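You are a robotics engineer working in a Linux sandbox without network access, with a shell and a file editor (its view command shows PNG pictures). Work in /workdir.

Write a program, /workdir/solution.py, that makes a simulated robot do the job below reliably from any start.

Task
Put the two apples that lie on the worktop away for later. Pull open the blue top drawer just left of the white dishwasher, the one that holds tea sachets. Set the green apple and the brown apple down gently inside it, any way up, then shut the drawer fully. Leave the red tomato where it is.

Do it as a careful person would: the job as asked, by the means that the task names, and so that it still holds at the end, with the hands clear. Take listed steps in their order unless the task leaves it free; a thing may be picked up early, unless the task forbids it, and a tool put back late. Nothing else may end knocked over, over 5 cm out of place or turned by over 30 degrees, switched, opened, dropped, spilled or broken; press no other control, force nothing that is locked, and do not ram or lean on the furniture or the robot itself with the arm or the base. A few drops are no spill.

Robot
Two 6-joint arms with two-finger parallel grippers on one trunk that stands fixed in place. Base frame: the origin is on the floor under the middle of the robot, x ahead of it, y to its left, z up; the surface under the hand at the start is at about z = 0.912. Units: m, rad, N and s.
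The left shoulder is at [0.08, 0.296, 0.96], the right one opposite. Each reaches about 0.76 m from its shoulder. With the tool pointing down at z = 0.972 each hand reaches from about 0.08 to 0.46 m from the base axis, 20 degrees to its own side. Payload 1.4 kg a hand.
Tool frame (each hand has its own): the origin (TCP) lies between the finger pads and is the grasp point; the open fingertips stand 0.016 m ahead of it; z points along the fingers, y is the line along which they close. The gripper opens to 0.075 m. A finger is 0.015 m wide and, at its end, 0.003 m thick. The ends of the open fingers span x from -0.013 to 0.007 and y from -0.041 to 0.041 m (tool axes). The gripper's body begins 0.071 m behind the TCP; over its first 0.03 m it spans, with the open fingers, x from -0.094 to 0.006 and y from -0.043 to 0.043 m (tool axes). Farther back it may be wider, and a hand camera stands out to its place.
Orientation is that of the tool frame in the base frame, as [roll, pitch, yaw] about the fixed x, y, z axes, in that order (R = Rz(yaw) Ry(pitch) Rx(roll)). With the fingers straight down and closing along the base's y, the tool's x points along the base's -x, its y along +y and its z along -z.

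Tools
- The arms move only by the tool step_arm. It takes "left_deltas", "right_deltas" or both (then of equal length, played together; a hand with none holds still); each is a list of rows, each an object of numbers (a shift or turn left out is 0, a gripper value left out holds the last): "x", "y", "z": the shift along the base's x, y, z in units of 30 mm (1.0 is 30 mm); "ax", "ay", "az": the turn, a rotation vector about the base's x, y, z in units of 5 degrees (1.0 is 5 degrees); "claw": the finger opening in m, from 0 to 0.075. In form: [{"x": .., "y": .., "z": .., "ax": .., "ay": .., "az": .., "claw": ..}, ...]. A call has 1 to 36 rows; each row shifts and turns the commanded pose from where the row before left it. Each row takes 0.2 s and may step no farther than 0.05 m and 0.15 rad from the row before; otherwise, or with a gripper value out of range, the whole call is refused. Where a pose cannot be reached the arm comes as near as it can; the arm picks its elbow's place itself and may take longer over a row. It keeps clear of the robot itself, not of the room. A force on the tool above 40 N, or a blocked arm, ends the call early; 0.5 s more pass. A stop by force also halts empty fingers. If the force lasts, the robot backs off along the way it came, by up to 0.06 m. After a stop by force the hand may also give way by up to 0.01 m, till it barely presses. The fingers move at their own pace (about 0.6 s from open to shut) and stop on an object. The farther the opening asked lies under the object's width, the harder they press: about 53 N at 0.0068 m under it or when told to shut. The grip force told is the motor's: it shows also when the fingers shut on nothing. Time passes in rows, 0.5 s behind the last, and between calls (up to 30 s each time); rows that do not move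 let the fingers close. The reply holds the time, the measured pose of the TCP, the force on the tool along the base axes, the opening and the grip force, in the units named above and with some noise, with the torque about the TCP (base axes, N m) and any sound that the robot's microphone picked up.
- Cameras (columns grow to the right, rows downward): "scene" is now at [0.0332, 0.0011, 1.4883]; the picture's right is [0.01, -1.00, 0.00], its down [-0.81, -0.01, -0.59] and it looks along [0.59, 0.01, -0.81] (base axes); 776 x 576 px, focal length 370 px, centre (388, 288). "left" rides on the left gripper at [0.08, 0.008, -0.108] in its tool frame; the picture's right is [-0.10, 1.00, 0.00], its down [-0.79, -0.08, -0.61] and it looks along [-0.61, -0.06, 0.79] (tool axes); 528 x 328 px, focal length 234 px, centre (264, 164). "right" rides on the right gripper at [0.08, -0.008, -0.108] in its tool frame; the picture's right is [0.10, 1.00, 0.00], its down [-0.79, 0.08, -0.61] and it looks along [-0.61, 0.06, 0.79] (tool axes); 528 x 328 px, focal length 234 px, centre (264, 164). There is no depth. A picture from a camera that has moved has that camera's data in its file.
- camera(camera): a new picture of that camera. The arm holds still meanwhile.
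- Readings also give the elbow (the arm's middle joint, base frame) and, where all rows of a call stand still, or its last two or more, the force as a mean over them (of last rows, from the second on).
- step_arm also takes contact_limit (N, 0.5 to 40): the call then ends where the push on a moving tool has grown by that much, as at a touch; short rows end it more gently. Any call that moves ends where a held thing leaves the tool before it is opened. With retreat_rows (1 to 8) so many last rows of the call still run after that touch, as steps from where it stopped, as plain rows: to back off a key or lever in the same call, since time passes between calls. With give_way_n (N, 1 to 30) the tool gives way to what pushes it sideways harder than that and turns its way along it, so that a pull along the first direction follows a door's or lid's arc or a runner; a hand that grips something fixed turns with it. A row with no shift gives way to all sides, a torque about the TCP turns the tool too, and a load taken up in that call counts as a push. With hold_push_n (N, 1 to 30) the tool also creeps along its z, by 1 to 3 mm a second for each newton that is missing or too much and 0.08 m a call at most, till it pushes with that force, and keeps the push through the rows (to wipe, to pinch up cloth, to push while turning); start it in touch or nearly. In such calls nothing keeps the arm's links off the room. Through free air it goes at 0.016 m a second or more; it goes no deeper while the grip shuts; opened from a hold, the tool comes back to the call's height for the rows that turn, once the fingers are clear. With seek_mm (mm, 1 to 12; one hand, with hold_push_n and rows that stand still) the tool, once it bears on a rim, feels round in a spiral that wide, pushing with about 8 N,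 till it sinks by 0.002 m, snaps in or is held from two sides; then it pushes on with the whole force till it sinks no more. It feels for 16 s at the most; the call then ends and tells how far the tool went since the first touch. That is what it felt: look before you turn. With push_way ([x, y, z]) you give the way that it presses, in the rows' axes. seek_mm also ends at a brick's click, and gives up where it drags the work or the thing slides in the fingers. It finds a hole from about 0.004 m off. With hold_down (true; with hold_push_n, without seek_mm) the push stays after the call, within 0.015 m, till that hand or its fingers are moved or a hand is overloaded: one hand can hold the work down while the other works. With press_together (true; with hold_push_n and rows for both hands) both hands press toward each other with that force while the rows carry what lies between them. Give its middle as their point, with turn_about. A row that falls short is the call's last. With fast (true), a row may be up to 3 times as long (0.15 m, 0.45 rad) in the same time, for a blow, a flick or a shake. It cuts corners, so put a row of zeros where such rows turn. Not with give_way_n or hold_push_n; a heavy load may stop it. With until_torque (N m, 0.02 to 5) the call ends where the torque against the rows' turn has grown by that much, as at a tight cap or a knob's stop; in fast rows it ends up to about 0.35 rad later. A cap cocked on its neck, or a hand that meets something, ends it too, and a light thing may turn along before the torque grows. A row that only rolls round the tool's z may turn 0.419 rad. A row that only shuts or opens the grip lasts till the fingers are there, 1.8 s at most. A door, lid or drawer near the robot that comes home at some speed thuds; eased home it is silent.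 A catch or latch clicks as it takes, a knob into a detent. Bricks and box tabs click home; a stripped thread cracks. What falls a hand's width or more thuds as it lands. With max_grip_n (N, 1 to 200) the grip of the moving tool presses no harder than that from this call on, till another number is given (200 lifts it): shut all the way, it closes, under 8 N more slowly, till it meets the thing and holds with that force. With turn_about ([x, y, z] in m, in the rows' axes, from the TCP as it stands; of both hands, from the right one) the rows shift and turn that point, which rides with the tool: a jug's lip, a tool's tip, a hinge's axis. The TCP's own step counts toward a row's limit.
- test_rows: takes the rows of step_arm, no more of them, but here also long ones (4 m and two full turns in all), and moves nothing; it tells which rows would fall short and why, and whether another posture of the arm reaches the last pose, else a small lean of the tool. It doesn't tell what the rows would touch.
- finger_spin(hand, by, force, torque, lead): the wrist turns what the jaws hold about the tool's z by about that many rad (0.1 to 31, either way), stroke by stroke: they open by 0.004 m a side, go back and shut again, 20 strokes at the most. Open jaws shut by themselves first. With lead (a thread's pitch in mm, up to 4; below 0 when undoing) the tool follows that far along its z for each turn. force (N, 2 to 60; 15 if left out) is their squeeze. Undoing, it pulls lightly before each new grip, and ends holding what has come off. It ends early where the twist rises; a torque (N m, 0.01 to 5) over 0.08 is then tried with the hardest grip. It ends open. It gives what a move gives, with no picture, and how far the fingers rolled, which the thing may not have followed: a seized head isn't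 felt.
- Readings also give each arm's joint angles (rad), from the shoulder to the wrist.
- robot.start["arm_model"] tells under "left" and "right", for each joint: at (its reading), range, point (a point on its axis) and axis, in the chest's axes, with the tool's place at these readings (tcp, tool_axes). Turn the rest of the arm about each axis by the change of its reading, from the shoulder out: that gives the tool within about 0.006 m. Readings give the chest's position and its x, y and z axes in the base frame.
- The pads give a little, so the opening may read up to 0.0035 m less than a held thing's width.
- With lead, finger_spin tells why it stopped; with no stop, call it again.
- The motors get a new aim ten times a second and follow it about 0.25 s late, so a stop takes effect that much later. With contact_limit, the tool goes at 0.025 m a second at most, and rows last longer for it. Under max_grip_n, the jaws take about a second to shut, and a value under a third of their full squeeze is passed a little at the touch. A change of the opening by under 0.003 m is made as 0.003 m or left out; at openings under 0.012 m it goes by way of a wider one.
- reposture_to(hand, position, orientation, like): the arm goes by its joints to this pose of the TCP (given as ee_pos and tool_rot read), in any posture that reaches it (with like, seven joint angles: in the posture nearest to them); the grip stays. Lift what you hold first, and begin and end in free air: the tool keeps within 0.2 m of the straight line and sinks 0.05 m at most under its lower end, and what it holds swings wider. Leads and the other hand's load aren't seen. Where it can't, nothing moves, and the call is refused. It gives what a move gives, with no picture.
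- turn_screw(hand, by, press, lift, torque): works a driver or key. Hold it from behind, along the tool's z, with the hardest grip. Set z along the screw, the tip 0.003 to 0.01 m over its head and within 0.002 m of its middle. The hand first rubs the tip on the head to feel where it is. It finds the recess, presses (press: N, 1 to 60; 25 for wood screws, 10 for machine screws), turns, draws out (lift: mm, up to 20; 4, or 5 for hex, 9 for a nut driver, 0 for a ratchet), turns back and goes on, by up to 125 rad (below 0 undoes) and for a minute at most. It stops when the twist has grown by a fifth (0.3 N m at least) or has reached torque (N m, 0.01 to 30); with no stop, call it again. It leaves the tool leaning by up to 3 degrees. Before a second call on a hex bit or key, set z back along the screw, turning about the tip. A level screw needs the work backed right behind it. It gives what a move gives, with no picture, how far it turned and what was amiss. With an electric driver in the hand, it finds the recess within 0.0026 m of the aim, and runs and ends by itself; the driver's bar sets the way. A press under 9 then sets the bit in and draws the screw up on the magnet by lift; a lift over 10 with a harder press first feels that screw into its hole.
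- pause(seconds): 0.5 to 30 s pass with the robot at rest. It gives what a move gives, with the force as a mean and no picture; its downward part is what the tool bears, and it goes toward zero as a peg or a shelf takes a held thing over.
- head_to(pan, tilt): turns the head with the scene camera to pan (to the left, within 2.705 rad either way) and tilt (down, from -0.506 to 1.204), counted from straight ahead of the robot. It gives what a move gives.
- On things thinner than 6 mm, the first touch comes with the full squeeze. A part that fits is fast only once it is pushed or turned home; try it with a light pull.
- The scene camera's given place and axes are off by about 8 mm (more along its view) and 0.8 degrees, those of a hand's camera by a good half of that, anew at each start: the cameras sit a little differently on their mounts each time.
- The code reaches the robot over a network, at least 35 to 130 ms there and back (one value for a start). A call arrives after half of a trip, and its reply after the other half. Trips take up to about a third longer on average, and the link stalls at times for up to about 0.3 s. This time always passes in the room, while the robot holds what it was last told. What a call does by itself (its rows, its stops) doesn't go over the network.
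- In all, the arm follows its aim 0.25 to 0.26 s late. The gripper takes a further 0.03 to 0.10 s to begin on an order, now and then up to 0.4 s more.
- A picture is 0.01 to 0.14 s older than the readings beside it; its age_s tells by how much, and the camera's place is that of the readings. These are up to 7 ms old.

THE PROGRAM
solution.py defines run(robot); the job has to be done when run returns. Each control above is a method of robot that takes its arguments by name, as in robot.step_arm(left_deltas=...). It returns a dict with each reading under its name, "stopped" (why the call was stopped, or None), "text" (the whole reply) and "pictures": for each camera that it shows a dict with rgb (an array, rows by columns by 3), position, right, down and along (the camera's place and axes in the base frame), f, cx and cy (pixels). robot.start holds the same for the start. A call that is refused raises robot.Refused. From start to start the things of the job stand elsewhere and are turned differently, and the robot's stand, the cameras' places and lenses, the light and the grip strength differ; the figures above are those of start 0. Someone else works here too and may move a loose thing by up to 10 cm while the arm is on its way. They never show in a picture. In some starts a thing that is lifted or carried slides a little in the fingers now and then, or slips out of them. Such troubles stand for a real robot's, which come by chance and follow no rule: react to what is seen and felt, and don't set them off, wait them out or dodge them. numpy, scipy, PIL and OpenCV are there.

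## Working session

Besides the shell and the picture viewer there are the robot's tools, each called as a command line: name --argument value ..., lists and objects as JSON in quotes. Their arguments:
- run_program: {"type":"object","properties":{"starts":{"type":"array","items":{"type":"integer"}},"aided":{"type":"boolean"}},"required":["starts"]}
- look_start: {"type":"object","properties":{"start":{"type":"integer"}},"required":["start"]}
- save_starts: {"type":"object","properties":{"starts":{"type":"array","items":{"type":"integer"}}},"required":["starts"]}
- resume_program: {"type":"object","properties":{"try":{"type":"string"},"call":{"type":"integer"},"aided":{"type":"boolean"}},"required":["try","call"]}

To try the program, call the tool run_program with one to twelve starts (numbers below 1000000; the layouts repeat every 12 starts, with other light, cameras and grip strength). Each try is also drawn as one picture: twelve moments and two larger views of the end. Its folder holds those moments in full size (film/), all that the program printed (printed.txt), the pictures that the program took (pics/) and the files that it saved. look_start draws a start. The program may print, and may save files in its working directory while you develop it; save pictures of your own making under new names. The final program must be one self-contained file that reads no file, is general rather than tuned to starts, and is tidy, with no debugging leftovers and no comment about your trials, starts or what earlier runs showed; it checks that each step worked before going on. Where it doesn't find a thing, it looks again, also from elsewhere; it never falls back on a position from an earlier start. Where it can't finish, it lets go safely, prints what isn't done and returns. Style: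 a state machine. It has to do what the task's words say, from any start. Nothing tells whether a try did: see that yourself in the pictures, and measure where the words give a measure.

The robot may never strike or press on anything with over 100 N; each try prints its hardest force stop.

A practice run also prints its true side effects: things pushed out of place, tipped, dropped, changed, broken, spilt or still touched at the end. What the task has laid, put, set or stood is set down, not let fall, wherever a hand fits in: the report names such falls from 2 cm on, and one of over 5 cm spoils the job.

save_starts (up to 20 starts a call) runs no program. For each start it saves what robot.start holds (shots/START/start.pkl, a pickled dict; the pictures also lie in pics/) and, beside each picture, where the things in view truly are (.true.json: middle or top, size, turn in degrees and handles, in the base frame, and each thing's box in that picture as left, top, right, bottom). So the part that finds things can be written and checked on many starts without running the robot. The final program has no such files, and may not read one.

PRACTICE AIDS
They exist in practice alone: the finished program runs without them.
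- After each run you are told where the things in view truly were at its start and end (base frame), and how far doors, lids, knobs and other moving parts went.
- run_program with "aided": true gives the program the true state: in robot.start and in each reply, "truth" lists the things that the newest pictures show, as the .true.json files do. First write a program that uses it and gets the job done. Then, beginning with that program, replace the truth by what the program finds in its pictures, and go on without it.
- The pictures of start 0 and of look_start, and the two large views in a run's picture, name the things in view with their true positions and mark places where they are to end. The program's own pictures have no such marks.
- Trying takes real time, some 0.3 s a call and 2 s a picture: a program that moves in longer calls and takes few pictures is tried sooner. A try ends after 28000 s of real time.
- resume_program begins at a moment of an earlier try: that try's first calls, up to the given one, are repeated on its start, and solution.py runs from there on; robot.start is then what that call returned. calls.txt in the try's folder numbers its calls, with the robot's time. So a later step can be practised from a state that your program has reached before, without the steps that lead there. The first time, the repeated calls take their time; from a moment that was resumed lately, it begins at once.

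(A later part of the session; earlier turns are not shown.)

```bash
cd /workdir; cat src/e_job.py
```

```text
# -------------------------------------------------------------------------------------------- moving

class Trouble(Exception):
    """A step did not work."""


JOINT_SPREAD = np.radians([1.2, 1.2, 1.5, 3.0, 2.0, 3.0])  # how far the joints' readings are off, as a rule


class Rig:
    """The robot's arms and cameras. Moves start from the measured pose, so the joints' sag is carried along.

    Poses are corrected for the errors of the joints' readings, as far as the hand cameras have shown them."""

    def __init__(self, robot):
        self.robot, self.readings = robot, robot.start
        self.mounting = {camera: np.zeros(6) for camera in HANDS + ("scene",)}
        self.mounting_fit = {}
        self.joint_errors = {hand: np.zeros(6) for hand in HANDS}
        self.sightings = {hand: [] for hand in HANDS}

    def read_pose(self, hand):
        return (np.array(self.readings[hand + "_ee_pos"]),
                Rotation.from_euler("xyz", self.readings[hand + "_tool_rot"]).as_matrix())

    def joints(self, hand):
        return joints_for(hand, *self.read_pose(hand))[0] + self.joint_errors[hand]

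    def pose(self, hand):
        return links(hand, self.joints(hand))[:2]

    def calibrate(self, hand, seen, known, spread):
        """Refits the joints' errors, with points of known place now seen by the hand. Gives where they then seem to be."""
        tcp, axes = self.pose(hand)
        sighting = self.joints(hand) - self.joint_errors[hand], (seen - tcp) @ axes
        self.sightings[hand].append((sighting, known, spread))

        def place(errors, joints, points):
            origin, frame, _ = links(hand, joints + errors)
            return origin + points @ frame.T

        def misfit(errors):
            return np.concatenate([errors / JOINT_SPREAD] + [((place(errors, *each) - truly) / leeway).ravel()
                                                             for each, truly, leeway in self.sightings[hand]])

        self.joint_errors[hand] = least_squares(misfit, self.joint_errors[hand], loss="soft_l1", f_scale=2).x
        return place(self.joint_errors[hand], *sighting)

    def width(self, hand):
        return self.readings[hand + "_width"]

    def force(self, hand):
        return np.array(self.readings[hand + "_contact_force"])

    def spheres(self, hand):
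        return body(hand, self.joints(hand), self.width(hand))

    def step(self, hand, tcps, axes, **options):
        """Plays the steps between these poses as rows. Returns why the arm stopped early, or None."""
        tcps, axes, _ = links(hand, joints_for(hand, tcps, axes)[0] - self.joint_errors[hand])
        rows = []
        for k in range(len(tcps) - 1):
            values = np.concatenate([(tcps[k + 1] - tcps[k]) / 0.03, np.degrees(turn_between(*axes[k:k + 2])) / 5])
            rows.append(dict(zip(("x", "y", "z", "ax", "ay", "az"), values.tolist())))
        for k in range(0, len(rows), 36):
            self.readings = self.robot.step_arm(**{hand + "_deltas": rows[k:k + 36]}, **options)
            if self.readings["stopped"]:
                return self.readings["stopped"]
        return None

    def straight(self, hand, tcp, axes=None, pace=0.015, **options):
        """Moves in a straight line, `pace` a row."""
        start, start_axes = self.pose(hand)
        twist = np.zeros(3) if axes is None else turn_between(start_axes, axes)
        count = int(max(norm(tcp - start) / pace, norm(twist) / 0.08)) + 1
        parts = np.linspace(0, 1, count + 1)[:, None]
        return self.step(hand, start + parts * (tcp - start), turn(parts * twist) @ start_axes, **options)

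    def shift(self, hand, by, **options):
        return self.straight(hand, self.pose(hand)[0] + by, **options)

    def reach(self, hand, tcp, axes, within=0.004, **options):
        """Moves in a straight line through free air, and then makes up for the joints' friction."""
        for _ in range(4):
            stopped = self.straight(hand, tcp, axes, **options)
            if stopped:
                raise Trouble(f"the {hand} arm was stopped: {stopped}")
            off = norm(self.pose(hand)[0] - tcp)
            if off < within:
                break
            if off > 0.045:
                raise Trouble(f"the {hand} arm fell short")

    def follow(self, hand, path, pace):
        """Follows a path in the joints, `pace` a row."""
        tcps, axes, _ = links(hand, path)
        turns = Rotation.from_matrix(axes[1:] @ np.swapaxes(axes[:-1], 1, 2)).magnitude()
        rows = np.maximum(norm(np.diff(tcps, axis=0), axis=-1) / pace, turns / 0.11)
        clock = np.concatenate([[0], np.cumsum(rows + 1e-6)])
        ticks = np.linspace(0, clock[-1], int(clock[-1]) + 2)
        tcps, axes, _ = links(hand, np.stack([np.interp(ticks, clock, joint) for joint in path.T], -1))
        stopped = self.step(hand, tcps, axes)
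        if stopped:
            raise Trouble(f"the {hand} arm was stopped: {stopped}")

    def claw(self, hand, width, **options):
        for _ in range(3):
            self.readings = self.robot.step_arm(**{hand + "_deltas": [{"claw": width}]}, **options)
            if not self.readings["stopped"]:
                return
        raise Trouble(f"the {hand} fingers were stopped: {self.readings['stopped']}")

    def head_to(self, pan, tilt):
        self.readings = self.robot.head_to(pan=float(pan), tilt=float(tilt))

    def head_picture(self):
        """A new picture of the head camera that knows what the arms hide."""
        picture = Picture(self.robot.camera(camera="scene")["pictures"]["scene"])
        picture.screen = tuple(np.concatenate(part) for part in zip(*map(self.spheres, HANDS)))
        picture.remount(self.mounting["scene"])
        return picture

    def hand_picture(self, hand):
        """A new picture of a hand's camera, whose mounting is first tried on the fingers in it."""
        picture = Picture(self.robot.camera(camera=hand)["pictures"][hand])
        (read_tcp, read_axes), (tcp, axes) = self.read_pose(hand), self.pose(hand)
        twist = axes @ read_axes.T
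        picture.position, picture.axes = tcp + twist @ (picture.position - read_tcp), twist @ picture.axes
        error, fit = hand_mounting(picture, tcp, axes, self.width(hand))
        fingers = hand, self.width(hand) > 0.05
        if fit > self.mounting_fit.get(fingers, 0.6):
            self.mounting[hand], self.mounting_fit[fingers] = error, fit
        picture.remount(self.mounting[hand])
        return picture


# ------------------------------------------------------------------------------------------- the job

HEAD = np.array([0.03, 0.0, 1.49])
SURVEY_VIEWS = (((0.6, 1.05), (0.0, 0.7), (-0.6, 1.05)), ((-0.3, 0.85), (0.3, 0.85), (0.0, 1.15)))
APPLE_GRIP, HANDLE_GRIP = 30, 200  # N; the second is as hard as the fingers can
LEAST_APPLE_WIDTH, LEAST_BAR_WIDTH, MOST_BAR_WIDTH = 0.045, 0.003, 0.017
ROOMY, TIGHT = 0.007, -0.004  # merits: good enough, and the least that is tried
SHUT = 0.002
TRIES = {"open": 5, "green apple": 9, "brown apple": 9, "shut": 5}
MOST_SETBACKS = 30


class Job:
    """The state machine: each state is a method that takes one step and returns the next state.

    survey -> look -> decide, and from there one of
        take_handle -> pull_drawer -> look
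        choose_hand -> pick -> carry -> set_down -> look
        take_handle -> push_drawer -> look
        clear_away -> report
    A step that does not work leads to recover, and from there back to look or carry."""

    def __init__(self, robot):
        self.rig = Rig(robot)
        self.kitchen = self.pull = self.gaze = None
        self.tries = dict.fromkeys(TRIES, 0)
        self.task = None
        # The drawer: how far it is open, where the hand on its handle aims, and how far off that hand reads.
        self.opening, self.aim, self.handle_offset = 0.0, 0.0, np.zeros(3)
        self.on_handle = False
        self.shut_view = self.open_view = None
        # The fruit: middles on the worktop, and those in the drawer as they lie with it shut.
        self.fruit, self.stowed = {}, {}
        # The hand at work, and what it does with an apple.
        self.hand = self.source = self.goal = self.pick_axes = self.put_axes = None
        self.holding = self.into_drawer = False
        self.carry_setbacks = 0

    def run(self):
        state, setbacks = self.survey, 0
        while state is not None:
            try:
                state = state()
            except (Trouble, self.rig.robot.Refused, ValueError, cv2.error) as trouble:
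                print(f"{state.__name__}: {trouble}")
                setbacks += 1
                if state in (self.survey, self.clear_away):
                    state = self.report
                else:
                    state = self.recover if setbacks < MOST_SETBACKS else self.clear_away

    # ---- what the states share

    def space(self, hand, without=None, other_arm=True):
        middles = {**self.fruit, **{name: middle - self.opening * self.kitchen.inward
                                    for name, middle in self.stowed.items()}}
        balls = [np.append(middle, APPLE_RADIUS) for name, middle in middles.items() if name != without]
        if other_arm:
            spheres = np.column_stack(self.rig.spheres(other(hand)))
            balls += [*spheres[:len(ARM_RADII)], *(spheres[len(ARM_RADII)::2] + [0, 0, 0, 0.015])]
        return Space(hand, self.kitchen, self.opening, balls)

    def travel(self, space, goal):
        path = route(space, self.rig.joints(space.hand), goal, self.rig.width(space.hand))
        if path is None:
            raise Trouble(f"there is no clear way for the {space.hand} arm")
        self.rig.follow(space.hand, path, 0.035)

    def park(self, hand):
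        """Takes an arm out of the head camera's view of the worktop and the drawer."""
        if self.on_handle and hand == self.pull.hand:
            return
        space = self.space(hand)
        space.boxes["fruit"] = (WORKTOP_EDGE, 0.6, -0.8, 0.0, 0.9, WORKTOP + 0.07)
        worktop = grid(np.arange(0.05, 0.4, 0.08), np.arange(-0.75, -0.1, 0.08), [WORKTOP])
        drawer = grid(np.linspace(-self.opening, FRONT, 5), np.linspace(-FRONT_HALF, FRONT_HALF, 9), [HANDLE[2]])
        joints = self.rig.joints(hand)
        goal = rest_joints(space, joints, HEAD, self.kitchen.to_base(np.hstack([worktop, drawer]).T))
        if norm(goal - joints) > 0.1:
            self.travel(space, goal)

    def note_opening(self, picture):
        gap = drawer_gap(picture, self.shut_view, self.kitchen)
        opening = drawer_opening(picture, self.kitchen) if gap is None else gap
        if opening is not None:
            self.handle_offset = self.handle_offset + (opening - self.opening) * self.kitchen.inward * self.on_handle
            self.opening = opening

    def take_in(self, picture):
        """Notes where the head camera sees the drawer and the fruit."""
        self.note_opening(picture)
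        self.fruit.update(fruit_on_worktop(picture, self.kitchen))
        if self.open_view is not None:
            for name, middle in apples_in_drawer(picture, self.opening, *self.open_view, self.kitchen).items():
                self.stowed[name] = middle + self.opening * self.kitchen.inward
        elif self.opening > self.pull.length - 0.03:
            self.open_view = picture, self.opening
        self.stowed = {name: middle for name, middle in self.stowed.items() if name not in self.fruit}

    def unseen(self):
        return [name for name in APPLES if name not in self.fruit and name not in self.stowed]

    def slide(self, aim, pace):
        """Moves the aim of the hand on the handle along the runners. Returns how far the drawer went."""
        hand, before = self.pull.hand, self.opening
        aims = np.linspace(self.aim, aim, int(abs(aim - self.aim) / pace - 1e-6) + 2)
        stopped = self.rig.step(hand, *map(np.array, zip(*map(self.pull.pose, aims))))
        self.aim = aim
        self.opening += (self.pull.pose(before)[0] + self.handle_offset - self.rig.pose(hand)[0]) @ self.kitchen.inward
        if stopped or self.rig.width(hand) < LEAST_BAR_WIDTH:
            raise Trouble(stopped or "the handle slipped from the fingers")
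        return abs(self.opening - before)

    def let_go_of_handle(self):
        hand = self.pull.hand
        tcp, axes = self.rig.pose(hand)
        self.on_handle = False
        self.rig.claw(hand, BAR_OPEN)
        self.handle_offset = tcp - self.pull.pose(self.opening)[0]
        unhooking = 0.15 * self.pull.side * axes[:, 1]
        self.rig.reach(hand, tcp + HANDLE_BACK_OFF * (unhooking - axes[:, 2]), axes, within=0.008, pace=0.008)

    def sight_handle(self):
        """Corrects the arm by where its camera sees the drawer's front, if it does."""
        hand, handle = self.pull.hand, self.kitchen.to_base(HANDLE - [self.opening, 0, 0])
        seen = front_seen(self.rig.hand_picture(hand), self.kitchen, (*self.rig.pose(hand), self.rig.width(hand)), handle)
        if seen is not None:
            cross = 0.12 * np.array([UP, -UP, self.kitchen.leftward, -self.kitchen.leftward])
            points = self.rig.calibrate(hand, handle + seen[0] + cross @ turn(seen[1]).T, handle + cross, 0.005)
            self.handle_offset = points.mean(0) - handle

    def sight_apple(self, expected, leeway):
        seen = apple_near(self.rig.hand_picture(self.hand), self.kitchen, self.task, expected, leeway)
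        if seen is None or norm(seen - expected) > leeway:
            raise Trouble(f"the {self.task} is not where it was")
        return seen

    def first_sight_of_apple(self):
        """Looks with hand and head at once, and corrects the arm: only in height if the head's view is blocked."""
        seen = self.sight_apple(self.fruit[self.task], 0.045)
        fruit = fruit_on_worktop(self.rig.head_picture(), self.kitchen)
        self.fruit.update(fruit)
        sideways = 0.004 if self.task in fruit else 1.0
        seen = self.rig.calibrate(self.hand, seen, self.fruit[self.task], [sideways, sideways, 0.0025])
        self.fruit[self.task] = np.append(seen[:2], WORKTOP + APPLE_MIDDLE)
        return seen

    def check_grip(self):
        if self.rig.width(self.hand) < LEAST_APPLE_WIDTH:
            raise Trouble(f"the {self.task} is not in the fingers")

    def lower_and_release(self, most):
        """Lowers the held apple in short steps till the hand sinks no more, then eases off and opens."""
        hand = self.hand
        heights, forces = [self.rig.pose(hand)[0][2]], [self.rig.force(hand)[2]]
        while True:
            stopped = self.rig.shift(hand, -0.005 * UP)
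            self.check_grip()
            heights.append(self.rig.pose(hand)[0][2])
            forces.append(self.rig.force(hand)[2])
            stalled = len(heights) > 3 and heights[-4] - heights[-1] < 0.004
            borne = len(heights) > 2 and heights[-3] - heights[-1] < 0.004 and forces[-1] - min(forces) > 12
            if stopped or stalled or borne:
                break
            if heights[0] - heights[-1] > most:
                raise Trouble(f"nothing bears the {self.task}")
        self.rig.shift(hand, 0.008 * UP)
        self.rig.claw(hand, OPEN)
        self.holding = False

    # ---- the states

    def survey(self):
        """Finds the kitchen, and plans the pull."""
        pictures = []
        for views in SURVEY_VIEWS:
            for view in views:
                self.rig.head_to(*view)
                pictures.append(self.rig.head_picture())
            kitchen, error, share = find_kitchen(pictures)
            if share > 0.6:
                break
        else:
            raise Trouble("the kitchen was not recognised")
        self.pull = max((Pull(Space(hand, kitchen, None, [])) for hand in HANDS), key=lambda pull: pull.length)
        if self.pull.length < 0.14:
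            raise Trouble("neither arm can pull the drawer far enough")
        self.kitchen, self.rig.mounting["scene"] = kitchen, error
        way = kitchen.to_base([0.05, -0.3, WORKTOP]) - HEAD
        self.gaze = np.array([np.arctan2(way[1], way[0]), np.arctan2(-way[2], np.hypot(*way[:2]))])
        self.rig.head_to(*self.gaze)
        return self.look

    def look(self):
        """Clears the view and looks; for an apple that does not show, again with the head turned."""
        for hand in HANDS:
            self.park(hand)
        picture = self.rig.head_picture()
        self.shut_view = self.shut_view or picture
        self.fruit = {}
        self.take_in(picture)
        if self.unseen():
            for aside in ((-0.45, 0.1), (0.45, 0.1), (0.0, -0.2)):
                if self.unseen():
                    self.rig.head_to(*(self.gaze + aside))
                    self.take_in(self.rig.head_picture())
            self.rig.head_to(*self.gaze)
        return self.decide

    def decide(self):
        """Takes up the first step of the job that is not done and has tries left."""
        waiting = [name for name in APPLES if name in self.fruit and self.tries[name] < TRIES[name]]
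        may_pull = self.tries["open"] < TRIES["open"]
        if waiting and self.opening < self.pull.length - 0.03 and may_pull:
            self.task, state = "open", self.pull_drawer if self.on_handle else self.take_handle
        elif waiting and self.opening > 0.14:
            self.task, state = waiting[0], self.choose_hand
        elif self.opening > SHUT and self.tries["shut"] < TRIES["shut"]:
            self.task, state = "shut", self.push_drawer if self.on_handle else self.take_handle
        else:
            return self.clear_away
        self.tries[self.task] += 1
        return state

    def take_handle(self):
        """Closes in on the handle in stages, with a look by the hand's camera at each, and grips it."""
        hand = self.hand = self.pull.hand
        tcp, axes = self.pull.pose(self.opening)
        ahead = axes[:, 2]
        backs = (HANDLE_STAND_OFF, HANDLE_BACK_OFF) if self.opening < 0.01 else (HANDLE_BACK_OFF,)
        self.rig.claw(hand, BAR_OPEN)
        self.travel(self.space(hand), joints_for(hand, tcp + self.handle_offset - backs[0] * ahead, axes)[0])
        for back in backs:
            self.rig.reach(hand, tcp + self.handle_offset - back * ahead, axes)
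            self.sight_handle()
            for aside in (0.015, -0.03):
                if not self.rig.sightings[hand]:
                    self.rig.shift(hand, aside * axes[:, 1])
                    self.sight_handle()
            if not self.rig.sightings[hand]:
                raise Trouble("the handle is not seen")
        self.rig.reach(hand, tcp + self.handle_offset - 0.03 * ahead, axes, within=0.002)
        stopped = self.rig.shift(hand, 0.03 * ahead, pace=0.005)
        if stopped:
            raise Trouble(f"the fingers did not get round the handle: {stopped}")
        self.rig.claw(hand, 0.0, max_grip_n=HANDLE_GRIP)
        if not LEAST_BAR_WIDTH < self.rig.width(hand) < MOST_BAR_WIDTH:
            raise Trouble("the fingers missed the handle")
        self.on_handle, self.aim = True, self.opening
        self.handle_offset = self.rig.pose(hand)[0] - tcp
        return self.pull_drawer if self.task == "open" else self.push_drawer

    def pull_drawer(self):
        """Pulls the drawer out. The last part goes in short steps, after a look, and ends at any resistance."""
        self.hand = self.pull.hand
        while self.opening < self.pull.length - 0.056:
            if self.aim > self.opening + 0.06:
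                raise Trouble("the drawer does not come")
            self.slide(self.aim + min(0.05, self.pull.length - 0.05 - self.opening), 0.01)
        self.note_opening(self.rig.head_picture())
        lag = self.aim - self.opening
        while self.opening < self.pull.length - 0.005:
            self.slide(self.aim + 0.01, 0.01)
            if self.aim - self.opening > lag + 0.009:
                self.pull.length = self.opening
        self.slide((self.aim + self.opening) / 2, 0.01)
        return self.look

    def choose_hand(self):
        """Chooses the hand for the apple. Where no hand serves both ends, one sets it down within the other's reach."""
        spaces = {hand: self.space(hand, self.task, other_arm=False) for hand in HANDS}
        last = not any(name in self.fruit for name in APPLES if name != self.task)
        picks = {hand: pick_merits(spaces[hand], self.fruit[self.task])[1].max() for hand in HANDS}
        spots = {hand: drawer_spot(spaces[hand], self.opening, last) for hand in HANDS}
        busy = self.pull.hand if self.on_handle else None
        options = [(min(picks[hand], spots[hand][1], 0.015) - 0.004 * (hand == busy), hand, spots[hand][0], True)
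                   for hand in HANDS]
        if max(option[0] for option in options) < ROOMY:
            for giver, taker in (HANDS, HANDS[::-1]):
                if picks[taker] < ROOMY and min(picks[giver], spots[taker][1]) > TIGHT:
                    spot, merit = relay_spot(spaces[giver], spaces[taker])
                    options.append((min(merit, spots[taker][1], 0.015) - 0.008, giver, spot, False))
        merit, self.hand, self.goal, self.into_drawer = max(options, key=lambda option: option[0])
        if merit < TIGHT:
            raise Trouble(f"no hand has room to take the {self.task} to the drawer")
        if self.hand == busy:
            self.let_go_of_handle()
            self.park(self.hand)
        return self.pick

    def pick(self):
        """Closes in on the apple in stages, with a look by the hand's camera at each, and lifts it."""
        hand, middle = self.hand, self.fruit[self.task]
        space = self.space(hand, self.task)
        grips, merits = pick_merits(space, middle)
        puts, later = put_merits(space, self.goal)
        later = (np.minimum(later, 0.025) - (0.015 if self.into_drawer else 0.3) * tilt_between(grips, puts)).max(1)
        best = (np.minimum(merits, 0.03) + later - 0.01 * grips[:, 2, 2]).argmax()
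        axes = grips[best]
        offset, (far, *nearer) = axes @ HELD, stand_offs(axes)
        self.rig.claw(hand, OPEN)
        self.travel(self.space(hand), joints_for(hand, middle - offset + far, axes)[0])
        self.rig.reach(hand, middle - offset + far, axes, within=0.008)
        middle = self.first_sight_of_apple()
        merit = pick_merits(self.space(hand, self.task), self.fruit[self.task], axes[None])[1][0]
        if merit < min(merits[best] - 0.008, ROOMY):
            raise Trouble(f"there is no longer room for that grip on the {self.task}")
        for back in nearer:
            self.rig.reach(hand, middle - offset + back, axes, within=0.001 + 0.05 * norm(back))
            middle = self.sight_apple(middle, 0.005 + 0.35 * norm(back))
        self.rig.reach(hand, middle - offset, axes, pace=0.008)
        self.rig.claw(hand, 0.0, max_grip_n=APPLE_GRIP)
        self.check_grip()
        self.holding, self.carry_setbacks, self.source = True, 0, self.fruit.pop(self.task)
        tcp, self.pick_axes = self.rig.pose(hand)
        self.rig.reach(hand, tcp + 0.035 * lifting_way(axes), axes, within=0.008, pace=0.01)
        self.check_grip()
        return self.carry

    def carry(self):
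        """Carries the apple low over the worktop, and leaves that only beside the drawer."""
        hand, start = self.hand, self.rig.joints(self.hand)
        seen = fruit_on_worktop(self.rig.head_picture(), self.kitchen)
        self.fruit.update({name: middle for name, middle in seen.items() if name != self.task})
        space = self.space(hand)
        puts, merits = put_merits(space, self.goal)
        merits -= (0.008 if self.into_drawer else 0.3) * tilt_between(self.pick_axes[None], puts)[0]
        if not np.isfinite(merits.max()):
            raise Trouble("the place is out of reach")
        axes = self.put_axes = puts[merits.argmax()]
        hover = self.goal - axes @ HELD + hover_length(self.goal) * lifting_way(axes)
        stops = [start, joints_for(hand, hover, axes)[0]]
        if self.into_drawer and self.kitchen.from_base(self.rig.pose(hand)[0])[1] < -INSIDE_HALF:
            corner = self.kitchen.to_base([0.04, -0.1, WORKTOP + APPLE_MIDDLE + 0.03])
            grips = apple_grips(hand, corner)
            merits = space.merit(corner - grips @ HELD, grips, [0], OPEN, held=HELD_BALL, resting=True)
            joints = joints_for(hand, corner - grips @ HELD, grips)[0]
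            detour = norm(joints - stops[0], axis=-1) + norm(joints - stops[1], axis=-1)
            if merits.max() > ROOMY:
                stops.insert(1, joints[(np.minimum(merits, 0.025) - 0.02 * detour).argmax()])
        legs = [route(space, first, second, OPEN, HELD_BALL) for first, second in zip(stops, stops[1:])]
        if any(leg is None for leg in legs):
            raise Trouble(f"there is no clear way for the {self.task}")
        self.rig.follow(hand, np.vstack(legs), 0.02)
        self.rig.reach(hand, hover, axes, within=0.008)
        self.check_grip()
        return self.set_down

    def set_down(self):
        hand, axes = self.hand, self.put_axes
        tcp, way = self.goal - axes @ HELD, lifting_way(axes)
        self.rig.reach(hand, tcp + 0.025 * way, axes, within=0.006, pace=0.012)
        self.rig.shift(hand, -0.012 * way, pace=0.006)
        self.lower_and_release(0.05)
        left_at = self.rig.pose(hand)[0]
        if self.into_drawer:
            self.stowed[self.task] = self.goal + self.opening * self.kitchen.inward
        else:
            self.fruit[self.task] = self.goal
        self.rig.shift(hand, 0.015 * UP, pace=0.008)
        self.rig.reach(hand, left_at + 0.06 * way, axes, within=0.01, pace=0.01)
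        self.rig.reach(hand, tcp + max(hover_length(self.goal), 0.07) * way, axes, within=0.02)
        return self.look

    def push_drawer(self):
        """Eases the drawer home, presses it there, and lets go."""
        hand = self.hand = self.pull.hand
        while self.opening > 0.03:
            if self.aim < self.opening - 0.06:
                raise Trouble("the drawer does not go in")
            self.slide(self.aim - min(0.06, self.opening - 0.025), 0.012)
        sliding = -self.rig.force(hand) @ self.kitchen.inward
        press = min(max(sliding + 8, 12 + 8 * self.tries["shut"]), 33)
        while self.aim > -0.07:
            went = self.slide(self.aim - max(0.004, min(self.opening - 0.008, 0.012)), 0.004)
            if went < 0.0015 and -self.rig.force(hand) @ self.kitchen.inward > press:
                break
        self.slide(max(self.aim, self.opening - 0.012), 0.01)
        self.let_go_of_handle()
        return self.look

    def recover(self):
        """Brings the hand at work back into the clear. An apple that it cannot deliver goes back to where it was."""
        hand = self.hand
        if hand is None:
            return self.look
        tcp, axes = self.rig.pose(hand)
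        self.holding = self.holding and self.rig.width(hand) > LEAST_APPLE_WIDTH
        if self.holding:
            self.carry_setbacks += 1
            if self.carry_setbacks > 5:
                return self.clear_away
            if self.carry_setbacks > 2:
                self.goal, self.into_drawer = self.source, False
            self.rig.straight(hand, tcp + hover_length(tcp) * lifting_way(axes))
            return self.carry
        if self.on_handle and hand == self.pull.hand:
            self.let_go_of_handle()
            return self.look
        by_handle = hand == self.pull.hand and norm(tcp - self.pull.pose(self.opening)[0]) < 0.06
        self.rig.claw(hand, BAR_OPEN if by_handle and self.rig.width(hand) < LEAST_APPLE_WIDTH else OPEN)
        ways = np.array([-axes[:, 2], lifting_way(axes), unit(UP - axes[:, 2]), 0 * UP])
        merits = self.space(hand).merit(tcp + 0.05 * ways, np.array([axes] * len(ways)), [0], self.rig.width(hand))
        self.rig.straight(hand, tcp + 0.05 * ways[merits.argmax()], pace=0.01)
        return self.look

    def clear_away(self):
        """Lets go of whatever is still held, an apple only where the worktop or the drawer is under it."""
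        if self.holding:
            d, l, _ = self.kitchen.from_base(self.rig.pose(self.hand)[0])
            in_drawer = INSIDE_FRONT - self.opening + 0.03 < d < -0.02 and abs(l) < INSIDE_HALF - 0.03
            if not (in_drawer or d > WORKTOP_EDGE + 0.03):
                raise Trouble(f"the {self.task} is kept in the hand, as it would fall from here")
            self.lower_and_release(0.25)
            self.rig.shift(self.hand, 0.07 * UP)
        if self.on_handle:
            self.let_go_of_handle()
        for hand in HANDS:
            self.park(hand)
        return self.report

    def report(self):
        undone = [f"the {name} is not in the drawer" for name in APPLES if name not in self.stowed]
        undone += ["the drawer is not shut"] * bool(self.opening > SHUT)
        print("not done: " + "; ".join(undone) if undone else "done: both apples are in the shut drawer")


def run(robot):
    Job(robot).run()
```

```bash
cd /workdir; cat src/b_vision.py src/c_things.py
```

```text
# ------------------------------------------------------------------------------------------ pictures

class Picture:
    """A camera picture with the place and axes (columns: right, down, along) it was taken from."""

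    def __init__(self, shot):
        self.rgb = cv2.GaussianBlur(np.asarray(shot["rgb"], np.float32), (0, 0), 0.8)
        self.position = np.array(shot["position"], float)
        self.axes = Rotation.from_matrix(np.array([shot["right"], shot["down"], shot["along"]]).T).as_matrix()
        self.focal, self.centre = shot["f"], np.array([shot["cx"], shot["cy"]]) - 0.5
        self.size = np.array(self.rgb.shape[1::-1])
        self.screen = (np.zeros((0, 3)), np.zeros(0))

    def pose(self, error=None):
        """The camera's place and axes, with a mounting error (shift and turn in its own axes) allowed for."""
        if error is None:
            return self.position, self.axes
        return self.position + self.axes @ error[:3], self.axes @ turn(error[3:6])

    def remount(self, error):
        self.position, self.axes = self.pose(error)

    def project(self, points, error=None):
        position, axes = self.pose(error)
        local = (points - position) @ axes
        return self.centre + self.focal * local[..., :2] / np.maximum(local[..., 2:], 1e-3)

    def ray(self, pixels):
        flat = (pixels - self.centre) / self.focal
        return unit(np.concatenate([flat, np.ones(flat.shape[:-1] + (1,))], -1) @ self.axes.T)

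    def inside(self, pixels, border=2):
        return ((pixels >= border) & (pixels < self.size - 1 - border)).all(-1)

    def shows(self, points):
        """Which points lie in the picture and are not hidden by the robot's arms."""
        middles, radii = self.screen
        return self.inside(self.project(points)) & ~screened(self.position, points, middles, radii + 0.008)

    def warmth(self):
        """About -0.5 on blue paint, 0.1 on grey and white, 0.5 on wood."""
        red, blue = self.rgb[..., 0], self.rgb[..., 2]
        return (red - blue) / (red + blue + 12)

    def brightness(self):
        return np.log(self.rgb.mean(-1) + 8)

    def colours(self):
        return np.log(self.rgb + 8)


def screened(eye, points, middles, radii):
    """Which points the spheres hide from the eye."""
    ways, far = unit(points - eye), norm(points - eye, axis=-1, keepdims=True)
    along = ways @ (middles - eye).T
    across = ((middles - eye) ** 2).sum(-1) - along ** 2
    return ((across < radii ** 2) & (along > 0) & (along < far)).any(-1)


def sample(image, pixels):
    if image.ndim == 3:
        return np.stack([sample(image[..., k], pixels) for k in range(image.shape[2])], -1)
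    return map_coordinates(image, [pixels[..., 1], pixels[..., 0]], order=1, mode="nearest")


def line(first, last, count):
    return np.linspace(np.array(first, float), np.array(last, float), count)


def rise_across(image, pixels, normals):
    """How much an image rises along the normals; of a colour image, how much it changes either way."""
    along = normals[..., ::-1] * [1, -1]
    rise = sum(sample(image, pixels + 1.5 * normals + k * along) - sample(image, pixels - 1.5 * normals + k * along)
               for k in (-2, 0, 2)) / 3
    return norm(rise, axis=-1) if image.ndim == 3 else rise


def steepest(image, pixels, normals, reach):
    """Where the image rises most along each normal, within `reach` pixels, and by how much."""
    steps = np.arange(-reach, reach + 0.01, 0.25)
    rise = rise_across(image, pixels[:, None] + steps[:, None] * normals[:, None], normals[:, None])
    best = rise.argmax(1)
    inner = (best > 0) & (best < len(steps) - 1)
    return pixels + steps[best, None] * normals, rise.max(1) * inner


def curve_normals(pixels):
    return unit(np.gradient(pixels, axis=-2) + 1e-9)[..., ::-1] * [1, -1]


def tolerant(misfit):
    """Misfits reshaped so that a least-squares fit pays little heed to the large ones."""
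    return np.sign(misfit) * np.sqrt(np.log1p(misfit ** 2))


# ------------------------------------------------------------------------------- finding the kitchen

# Patches of even colour (from, to, kind), for the rough search.
PATCHES = (
    ((0.024, -0.75, WORKTOP), (0.024, 0.3, WORKTOP), "wood"),
    ((0.016, -0.75, 0.895), (0.016, 0.3, 0.895), "wood"),
    ((0.07, -0.75, WORKTOP), (0.07, 0.2, WORKTOP), "pale"),
    ((0.53, -0.75, WORKTOP), (0.2, 0.0, WORKTOP), "pale"),
    ((0.02, -0.22, 0.82), (0.02, -0.22, 0.3), "pale"),
    ((0.02, -0.74, 0.82), (0.02, -0.74, 0.3), "pale"),
    ((0.02, -0.22, 0.82), (0.02, -0.74, 0.82), "pale"),
    ((FRONT, -0.11, 0.8), (FRONT, -0.11, 0.3), "blue"),
    ((FRONT, -0.11, 0.8), (FRONT, 0.35, 0.8), "blue"),
    ((FRONT, -0.86, 0.65), (FRONT, -0.86, 0.3), "blue"),
    ((-0.4, 0.045, 0.6), (-0.4, 0.045, 1.3), "blue"),
    ((0.6, -0.43, 0.95), (0.6, -0.25, 0.95), "wood"),
)

# Straight edges: from, to, a way across the edge, and what rises that way. The kitchen's, then the robot's.
KITCHEN_EDGES = (
    ((0.032, -0.74, WORKTOP), (0.032, -0.2, WORKTOP), (-1, 0, 0), "warmth"),
    ((0.032, -0.2, WORKTOP), (0.032, 0.3, WORKTOP), (-1, 0, 0), "warmth"),
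    ((0.018, -0.72, 0.874), (0.018, -0.24, 0.874), (0, 0, 1), "warmth"),
    ((0.0256, -0.1774, 0.2), (0.0256, -0.1774, 0.72), (0, 1, 0), "warmth"),
    ((0.038, -0.14, 0.35), (0.038, -0.14, 0.82), (0, -1, 0), "warmth"),
    ((0.595, -0.44, WORKTOP), (0.595, -0.28, WORKTOP), (1, 0, 0), "warmth"),
    ((0.601, -0.76, WORKTOP), (0.601, -0.48, WORKTOP), (-1, 0, 0), "brightness"),
    ((0.6, -0.465, 0.925), (0.6, -0.465, 1.0), (0, 1, 0), "warmth"),
    ((-0.362, 0.041, 0.7), (-0.362, 0.041, 1.4), (1, 0, 0), "warmth"),
    ((0.2844, -0.4, 1.2575), (0.2844, 0.3, 1.2575), (0, 0, -1), "warmth"),
)
ROBOT_EDGES = (
    ((0.162, -0.38, 0.8626), (0.162, 0.38, 0.8626), (1, 0, 0), "brightness"),
    ((-0.076, -0.4, 0.87), (-0.076, -0.12, 0.87), (-1, 0, 0), "warmth"),
    ((-0.076, 0.12, 0.87), (-0.076, 0.4, 0.87), (-1, 0, 0), "brightness"),
    ((-0.06, 0.423, 0.872), (0.14, 0.423, 0.872), (0, 1, 0), "brightness"),
)
MOUNTING_SPREAD = np.array([0.004, 0.004, 0.008, 0.009, 0.009, 0.009])


def rough_kitchen(pictures):
    """Tries every heading and place of the kitchen and keeps the one whose colours fit best."""
    headings = degrees(-180, 179, 2.5)
    best = None
    maps = []
    for picture in pictures:
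        warmth = cv2.blur(picture.warmth(), (5, 5))
        bright = picture.brightness() - np.median(picture.brightness())
        wood, blue = np.clip((warmth - 0.22) / 0.15, 0, 1), np.clip((-0.12 - warmth) / 0.15, 0, 1)
        pale = (1 - wood) * (1 - blue) * np.clip((bright + 0.3) / 0.3, 0, 1)
        maps.append({"wood": wood - 0.3, "blue": blue - 0.3, "pale": pale - 0.3})
    for stage in range(2):
        if best is None:
            tries = np.stack(grid(headings[abs(headings) < 2], np.arange(0.25, 0.75, 0.025),
                                  np.arange(-0.7, 0.9, 0.05)), -1)
        else:
            tries = best + np.stack(grid(degrees(-4, 4, 1), np.arange(-0.04, 0.041, 0.008),
                                         np.arange(-0.08, 0.081, 0.01)), -1)
        cos, sin = np.cos(tries[:, :1]), np.sin(tries[:, :1])
        score = np.zeros(len(tries))
        for first, last, kind in PATCHES:
            d, l, z = line(first, last, 7).T
            d, l = d + tries[:, 1:2], l + tries[:, 2:3]
            points = np.stack([cos * d - sin * l, sin * d + cos * l, z + 0 * d], -1)
            for picture, kinds in zip(pictures, maps):
                pixels = picture.project(points)
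                seen = picture.inside(pixels)
                column, row = (pixels * seen[..., None]).astype(int).transpose(2, 0, 1)
                score += (kinds[kind][row, column] * seen).sum(1)
        best = tries[score.argmax()]
    return Kitchen(*(turn(best[0] * UP)[:2, :2] @ best[1:]), best[0])


def edge_points(kitchen):
    """For each known edge: points on it in the base frame, the way across it, and what rises that way."""
    for first, last, across, rising in KITCHEN_EDGES:
        yield kitchen.to_base(line(first, last, 14)), kitchen.axes @ across, rising
    for first, last, across, rising in ROBOT_EDGES:
        yield line(first, last, 14), np.array(across, float), rising


def edge_normals(picture, points, across, error=None):
    """Pixels of points along a straight edge, and the unit normals that point to the side of `across`."""
    pixels = picture.project(points, error)
    normals = curve_normals(pixels)
    side = ((picture.project(points + 0.001 * across, error) - pixels) * normals).sum(-1, keepdims=True)
    return pixels, normals * np.sign(side)


def find_kitchen(pictures):
    """Fits the kitchen's place and the head camera's mounting error to the edges in the pictures.

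    Returns the kitchen, the error and the share of the visible edge points that agree with the fit."""
    rough = rough_kitchen(pictures)
    guess = np.array([0, 0, 0, 0, 0, 0, rough.origin[0], rough.origin[1], rough.heading])
    images = [{"warmth": p.warmth(), "brightness": 0.5 * p.brightness()} for p in pictures]
    for reach in (14, 8, 4, 3):
        matches, visible = [], 0
        for index, (points, across, rising) in enumerate(edge_points(Kitchen(*guess[6:]))):
            for picture, image in zip(pictures, images):
                pixels, normals = edge_normals(picture, points, across, guess)
                found, rise = steepest(image[rising], pixels, normals, reach)
                shown = picture.shows(points) & picture.inside(pixels, 5)
                good = shown & (rise > 0.08)
                visible += shown.sum() * (index < len(KITCHEN_EDGES))
                matches.append((index, picture, good, found[good], normals[good]))

        def misfit(values):
            edges = [points for points, _, _ in edge_points(Kitchen(*values[6:]))]
            return [((picture.project(edges[index][good], values) - found) * normals).sum(-1)
                    for index, picture, good, found, normals in matches]

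        def cost(values):
            off = np.concatenate(misfit(values)) / (reach / 5)
            return np.concatenate([tolerant(off), 2 * values[:6] / MOUNTING_SPREAD])

        guess = least_squares(cost, guess, x_scale=0.01, max_nfev=25).x
    agreeing = sum((abs(off) < 1.5).sum() for off, match in zip(misfit(guess), matches) if match[0] < len(KITCHEN_EDGES))
    return Kitchen(*guess[6:]), guess[:6], agreeing / max(visible, 150)


# ------------------------------------------------------------------- a hand camera's mounting error

# The two outline curves of a finger as its hand's camera sees them (tool frame, y counted from the pad).
FINGER_OUTLINE = (
    ((-0.0092, 0.0, 0.012), (-0.0156, 0.0, 0.005), (-0.0249, 0.0, -0.008), (-0.0325, 0.0, -0.02)),
    ((0.006, 0.0023, 0.012), (0.006, 0.0042, 0.002), (0.006, 0.0068, -0.012), (0.006, 0.0125, -0.026)),
)


def finger_curves(width):
    """The four outline curves of a hand's fingers in its tool frame."""
    curves = np.array([np.vstack([line(a, b, 6)[:-1] for a, b in zip(corners, corners[1:])])
                       for corners in FINGER_OUTLINE]) + [0, width / 2, 0]
    return np.vstack([curves, curves * [1, -1, 1]])


def hand_mounting(picture, tcp, axes, width):
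    """Fits a hand camera's mounting error to the outline of the fingers; also gives the share that fits."""
    curves = tcp + finger_curves(width) @ axes.T
    image = picture.colours()
    across = np.arange(-0.009, 0.0091, 0.001)
    shifts = np.stack(grid(across, across, np.arange(-0.012, 0.0121, 0.003)), -1)
    pixels = picture.project(curves - (shifts @ picture.axes.T)[:, None, None])
    rise = rise_across(image, pixels, curve_normals(pixels))
    error = np.concatenate([shifts[np.tanh(rise / 0.3).mean((1, 2)).argmax()], np.zeros(3)])
    for reach in (3, 2):
        pixels = picture.project(curves, error)
        normals = curve_normals(pixels).reshape(-1, 2)
        found, rise = steepest(image, pixels.reshape(-1, 2), normals, reach)
        good = rise > 0.1

        def misfit(values):
            return ((picture.project(curves.reshape(-1, 3), values) - found) * normals).sum(-1)[good]

        error = least_squares(lambda v: np.concatenate([tolerant(misfit(v) * 4 / reach), 2.5 * v / MOUNTING_SPREAD]),
                              error, x_scale=0.01, max_nfev=25).x
    return error, (abs(misfit(error)) < 0.8).sum() / len(good)


# ------------------------------------------------------------------------------------- finding fruit

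APPLES = ("green apple", "brown apple")
TOMATO = "tomato"
# For each fruit: the range of its log(red / green) against the worktop's, its radius and its middle's height.
FRUIT = {
    "green apple": (-0.45, 0.03, APPLE_RADIUS, APPLE_MIDDLE),
    "brown apple": (0.08, 0.6, APPLE_RADIUS, APPLE_MIDDLE),
    TOMATO: (0.7, 4.0, 0.025, 0.021),
}
BARE_WORKTOP = (0.036, 0.59, -0.79, 0.25)


def balanced(picture, kitchen):
    """The picture's colours divided by the colour of the bare worktop."""
    d, l = grid(np.arange(0.06, 0.5, 0.015), np.arange(-0.75, -0.05, 0.015))
    points = kitchen.to_base(np.stack([d, l, WORKTOP + 0 * d], -1))
    points = points[picture.shows(points)]
    if len(points) < 30:
        return (picture.rgb + 6) / (picture.rgb.mean() + 6)
    seen = sample(picture.rgb, picture.project(points)) + 6
    hue = np.median(seen / seen.mean(-1, keepdims=True), 0)
    return (picture.rgb + 6) / (hue * np.median(seen.mean(-1)))


def fruit_likeness(colours, name):
    """1 where a pixel has the fruit's colour, 0 where it has not."""
    red, green, blue = np.moveaxis(np.log(colours), -1, 0)
    low, high = FRUIT[name][:2]
    hue = np.clip(np.minimum(red - green - low, high - red + green) / 0.08 + 0.5, 0, 1)
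    return hue * np.clip(((red + green) / 2 - blue - 0.2) / 0.2, 0, 1)


def rim_points(picture, middles, radius, count):
    """Points round the outlines that balls with these middles have in the picture."""
    ways = middles - picture.position
    far = norm(ways, axis=-1, keepdims=True)
    first = unit(np.cross(picture.axes[:, 1], ways))
    second = np.cross(unit(ways), first)
    angles = np.arange(count)[:, None] * 2 * np.pi / count
    rim = np.cos(angles) * first[..., None, :] + np.sin(angles) * second[..., None, :]
    return middles[..., None, :] + rim * (radius / np.sqrt(1 - (radius / far) ** 2))[..., None]


def mean_on_circle(picture, image, middles, radius, count):
    pixels = picture.project(rim_points(picture, middles, radius, count))
    return (sample(image, pixels) * picture.inside(pixels, 0)).mean(-1)


def disc_mean(picture, image, middles, radius):
    return (mean_on_circle(picture, image, middles, 0.4 * radius, 6)
            + 2 * mean_on_circle(picture, image, middles, 0.8 * radius, 12)) / 3


def outline_strength(picture, image, middles):
    """How much of an apple's outline (up to 1) shows as an edge round each of the middles."""
    pixels = picture.project(rim_points(picture, middles, APPLE_RADIUS, 24))
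    rise = rise_across(image, pixels, unit(pixels.mean(-2, keepdims=True) - pixels))
    return np.tanh(rise / 0.25).mean(-1)


def best_disc(picture, likeness, middles, radius):
    """Which of the middles best has the colour inside its outline and not round it, and how well (up to 1)."""
    score = disc_mean(picture, likeness, middles, radius) - mean_on_circle(picture, likeness, middles, 1.2 * radius, 16)
    return middles[score.argmax()], score.max()


def fit_outline(picture, colours, start, height_spread):
    """Fits an apple to the outline near `start`; also gives the share of the outline that fits.

    An apple is a ball but for its flat top, which is left out."""
    red, green, blue = np.moveaxis(np.log(colours + 0.05), -1, 0)
    image = np.stack([red - green, (red + green) / 2 - blue, 0.4 * green], -1)
    middle = start
    for part in (0.2, 0.1, 0.06):
        rim = rim_points(picture, middle, APPLE_RADIUS, 72)
        pixels = picture.project(rim[rim[:, 2] < middle[2] + 0.023])
        inward = picture.project(middle) - pixels
        size = norm(inward, axis=-1).mean()
        found, rise = steepest(image, pixels, unit(inward), max(part * size, 2))
        rays = picture.ray(found[(rise > 0.06) & picture.inside(found)])

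        def misfit(place):
            return norm(np.cross(place - picture.position, rays), axis=-1) - APPLE_RADIUS

        middle = least_squares(lambda v: np.append(tolerant(misfit(v) / (0.012 * part)), (v - start) / [
            0.03, 0.03, height_spread]), middle, x_scale=0.01, max_nfev=25).x
    return middle, (abs(misfit(middle)) < max(0.0012, APPLE_RADIUS / size)).sum() / len(pixels)


def fruit_on_worktop(picture, kitchen):
    """The middles (base frame) of the fruit that the head camera sees on the worktop."""
    colours = balanced(picture, kitchen)
    rays = picture.ray(np.stack(np.meshgrid(*map(np.arange, picture.size)), -1))
    far = (WORKTOP - picture.position[2]) / np.minimum(rays[..., 2:], -1e-3)
    ground = kitchen.from_base(picture.position + far * rays)
    bare = box_distance(ground, BARE_WORKTOP + (0.0, 2.0)) < 0
    d, l = grid(np.arange(0.02, 0.52, 0.006), np.arange(-0.8, 0.1, 0.006))
    found = {}
    for name, (_, _, radius, height) in FRUIT.items():
        middles = np.stack([d, l, WORKTOP + height + 0 * d], -1)
        free = np.min([box_distance(middles, FURNITURE[part]) for part in ("microwave", "toaster")], 0) > 0.025
        middle, score = best_disc(picture, fruit_likeness(colours, name) * bare, kitchen.to_base(middles[free]), radius)
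        if score > 0.5:
            found[name] = middle if name == TOMATO else fit_outline(picture, colours, middle, 0.0003)[0]
    return found


def apples_in_drawer(picture, opening, first_picture, first_opening, kitchen):
    """The middles of the apples that have come into the drawer since the first picture of it."""
    d, l = grid(np.arange(INSIDE_FRONT - opening + 0.026, 0.03, 0.003), np.arange(-0.081, 0.082, 0.003))
    if not len(d):
        return {}
    middles = kitchen.to_base(np.stack([d, l, INSIDE_FLOOR + APPLE_MIDDLE + 0 * d], -1))
    corners = kitchen.to_base(np.stack(grid([0.05, 0.3], [-0.1, 0.1], [INSIDE_FLOOR]), -1))
    warp = cv2.getPerspectiveTransform(np.float32(first_picture.project(corners - first_opening * kitchen.inward)),
                                       np.float32(picture.project(corners - opening * kitchen.inward)))
    image = picture.colours()
    change = image - cv2.warpPerspective(first_picture.colours(), warp, image.shape[1::-1])
    change = np.clip((norm(change - np.median(change, (0, 1)), axis=-1) - 0.15) / 0.25, 0, 1)
    colours, outline = balanced(picture, kitchen), outline_strength(picture, image, middles)
    found = {}
    apples_in_drawer.score = []
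    for name in APPLES:
        likeness = change * fruit_likeness(colours, name)
        score = outline * (disc_mean(picture, likeness, middles, APPLE_RADIUS)
                           - 0.7 * mean_on_circle(picture, likeness, middles, 1.25 * APPLE_RADIUS, 16))
        apples_in_drawer.score.append(round(float(score.max()), 2))
        if score.max() > 0.55:
            found[name] = middles[score.argmax()]
    return found


def apple_near(picture, kitchen, name, expected, reach):
    """The middle of the apple that a hand's camera sees within `reach` of where it is expected, or None."""
    colours = balanced(picture, kitchen)
    across = np.linspace(-reach, reach, 41)
    middles = expected + np.stack(grid(across, across, np.array([-0.4, 0.0, 0.4]) * reach), -1)
    middles = middles[picture.inside(picture.project(middles)) & (norm(middles - picture.position, axis=-1) > 0.08)]
    if not len(middles):
        return None
    rough, score = best_disc(picture, fruit_likeness(colours, name), middles, APPLE_RADIUS)
    if score < 0.35:
        return None
    middle, share = max((fit_outline(picture, colours, picture.position + (rough - picture.position) * scale, 0.012)
                         for scale in (0.93, 1.0, 1.07)), key=lambda fit: fit[1])
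    apple_near.score = (score, share)
    return middle if share > 0.4 else None


# -------------------------------------------------------------------------------- finding the drawer

def bar_points(l):
    """Points on the middle line of the handle's wavy bar, from the handle's middle, in the kitchen's axes."""
    part = np.asarray(l) / BAR_HALF
    return np.stack([0.0044 * part ** 2, l, 0.0153 * part - 0.0167 * part ** 3], -1)


def front_marks(across):
    """Pairs of points astride the outlines of the handle and the drawer's front, counted from the handle's middle.

    Also gives which pairs belong to the bar, to the front's top and to its other edges, as weights."""
    bar, ends = bar_points(np.linspace(-0.048, 0.048, 11)), np.repeat([-1, 1], 2)
    pairs = [(bar, bar + side * 0.008 * across) for side in (-1, 1)]
    pairs.append([bar_points(ends * (BAR_HALF + beyond)) for beyond in (-0.004, 0.004)])
    top, side = FRONT_TOP - 0.0035, FRONT_HALF - 0.001
    for first, last, count, way in (((FRONT + 0.01, -0.1, top), (FRONT + 0.01, 0.1, top), 12, across),
                                    ((FRONT, -side, FRONT_BOTTOM), (FRONT, side, FRONT_BOTTOM), 8, -across),
                                    ((FRONT, -side, 0.74), (FRONT, -side, 0.82), 4, np.array([0, -1, 0]))):
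        edge = line(first, last, count) - HANDLE
        pairs.append((edge + 0.003 * way, edge - 0.003 * way))
    parts = np.eye(3)[np.repeat([0, 0, 0, 1, 2, 2], [len(pair[0]) for pair in pairs])]
    return np.concatenate(pairs, 1), parts / parts.sum(0)


def finger_mask(picture, tcp, axes, width):
    """1 where the hand's own fingers are in its camera's picture."""
    mask = np.zeros(picture.rgb.shape[:2], np.uint8)
    spheres = hand_spheres(width)
    for side in (-1, 1):
        outer = spheres[(side * spheres[:, 1] > 0) & (spheres[:, 2] > -0.07), :3]
        corners = np.vstack([outer + [0, side * 0.003, 0.002], outer * [1, 0, 1] + [0, side * (width / 2 - 0.001), 0]])
        cv2.fillConvexPoly(mask, cv2.convexHull(np.int32(picture.project(tcp + corners @ axes.T))), 1)
    return mask


def front_seen(picture, kitchen, hand, handle):
    """The shift and the turn about `handle` that bring the drawer's front to where a hand's camera sees it, or None.

    `hand` holds the TCP, the tool axes and the opening of the fingers. The search takes the arm's readings to be
    off mostly by a turn of the wrist."""
    warmth = picture.warmth()
    image = np.stack([np.clip((warmth - np.percentile(warmth, 12) - 0.1) / 0.3, 0, 1), picture.brightness()], -1)
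    hidden = finger_mask(picture, *hand)
    tcp, (_, closing, ahead) = hand[0], hand[1].T
    marks, parts = front_marks(np.sign(closing[2]) * closing @ kitchen.axes)
    spread = np.diag([0.009] * 3 + [0.06] * 3)
    spread[3:, :3] = np.cross(spread[3:, 3:], handle - tcp + 0.24 * ahead)
    random = np.random.default_rng(0)
    tries = 1.2 * random.standard_normal((12000, 6))
    for blur in np.geomspace(4, 1, 20):
        shifts, turns = np.hsplit(tries @ spread, 2)
        pixels = picture.project(handle + shifts[:, None, None] + marks @ (kitchen.axes.T @ turn(-turns))[:, None])
        shown = (picture.inside(pixels) & (sample(hidden, pixels) == 0)).all(1)
        values = sample(cv2.GaussianBlur(image, (0, 0), blur), pixels)
        warmer, brighter = np.moveaxis(values[:, 0] - values[:, 1], -1, 0)
        bar, top, rest = (np.where(shown, np.tanh(1.5 * warmer + 0.7 * abs(brighter)), 0.25) @ parts).T
        fit = 0.4 * bar + 0.2 * top + 0.2 * rest + 0.2 * np.minimum(bar, top)
        order = (0.003 * (tries ** 2).sum(-1) - fit).argsort()[:int(40 * blur)]
        best = tries[order]
        parents = best[random.integers(len(best), size=(3, 1500))]
        tries = parents[0] + 0.5 * (parents[1] - parents[2]) + 0.02 * blur * random.standard_normal((1500, 6))
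    front_seen.score = np.round([x[order].mean() for x in (fit, bar, top, rest)], 2)
    return np.split(best.mean(0) @ spread, 2) if fit[order].mean() > 0.55 else None


def drawer_opening(picture, kitchen):
    """How far the drawer stands open in a picture of the head camera, or None if it is not seen."""
    image = picture.warmth()
    openings = np.arange(-0.01, 0.35, 0.001)
    pulled = -openings[:, None, None] * kitchen.inward
    back = FRONT + 0.015
    score = 0
    for first, last, across, least in (
            ((FRONT, -0.13, FRONT_BOTTOM), (FRONT, 0.13, FRONT_BOTTOM), -UP, -1),
            ((back, -FRONT_HALF, 0.735), (back, -FRONT_HALF, 0.82), kitchen.inward, -1),
            ((back, -0.11, FRONT_TOP), (back, 0.11, FRONT_TOP), kitchen.inward, 0.02)):
        points = kitchen.to_base(line(first, last, 16)) + pulled
        rise = rise_across(image, *edge_normals(picture, points, across))
        score = score + (np.tanh(rise / 0.4) * picture.shows(points)).mean(1) * (openings > least)
    drawer_opening.score = score.max()
    return openings[score.argmax()] if score.max() > 0.5 else None


def drawer_gap(picture, shut_picture, kitchen):
    """How far the handle stands out from its place in the picture of the shut drawer; None if not within 0.03."""
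    l, z = grid(np.arange(-0.06, 0.061, 0.002), np.arange(-0.014, 0.0141, 0.002))
    patch = kitchen.to_base(HANDLE + np.stack([0.004 + 0 * l, l, z], -1))
    patch = patch[picture.shows(patch) & shut_picture.shows(patch)]
    if len(patch) < len(l) / 3:
        return None

    def pattern(source, points):
        image = source.colours()
        values = sample(image - cv2.GaussianBlur(image, (0, 0), 4), source.project(points))
        return unit((values - values.mean(-2, keepdims=True)).reshape(values.shape[:-2] + (-1,)))

    gaps = np.arange(-0.005, 0.03, 0.0005)
    likeness = pattern(picture, patch - gaps[:, None, None] * kitchen.inward) @ pattern(shut_picture, patch)
    drawer_gap.score = likeness.max()
    return gaps[likeness.argmax()] if likeness.max() > 0.62 else None
```

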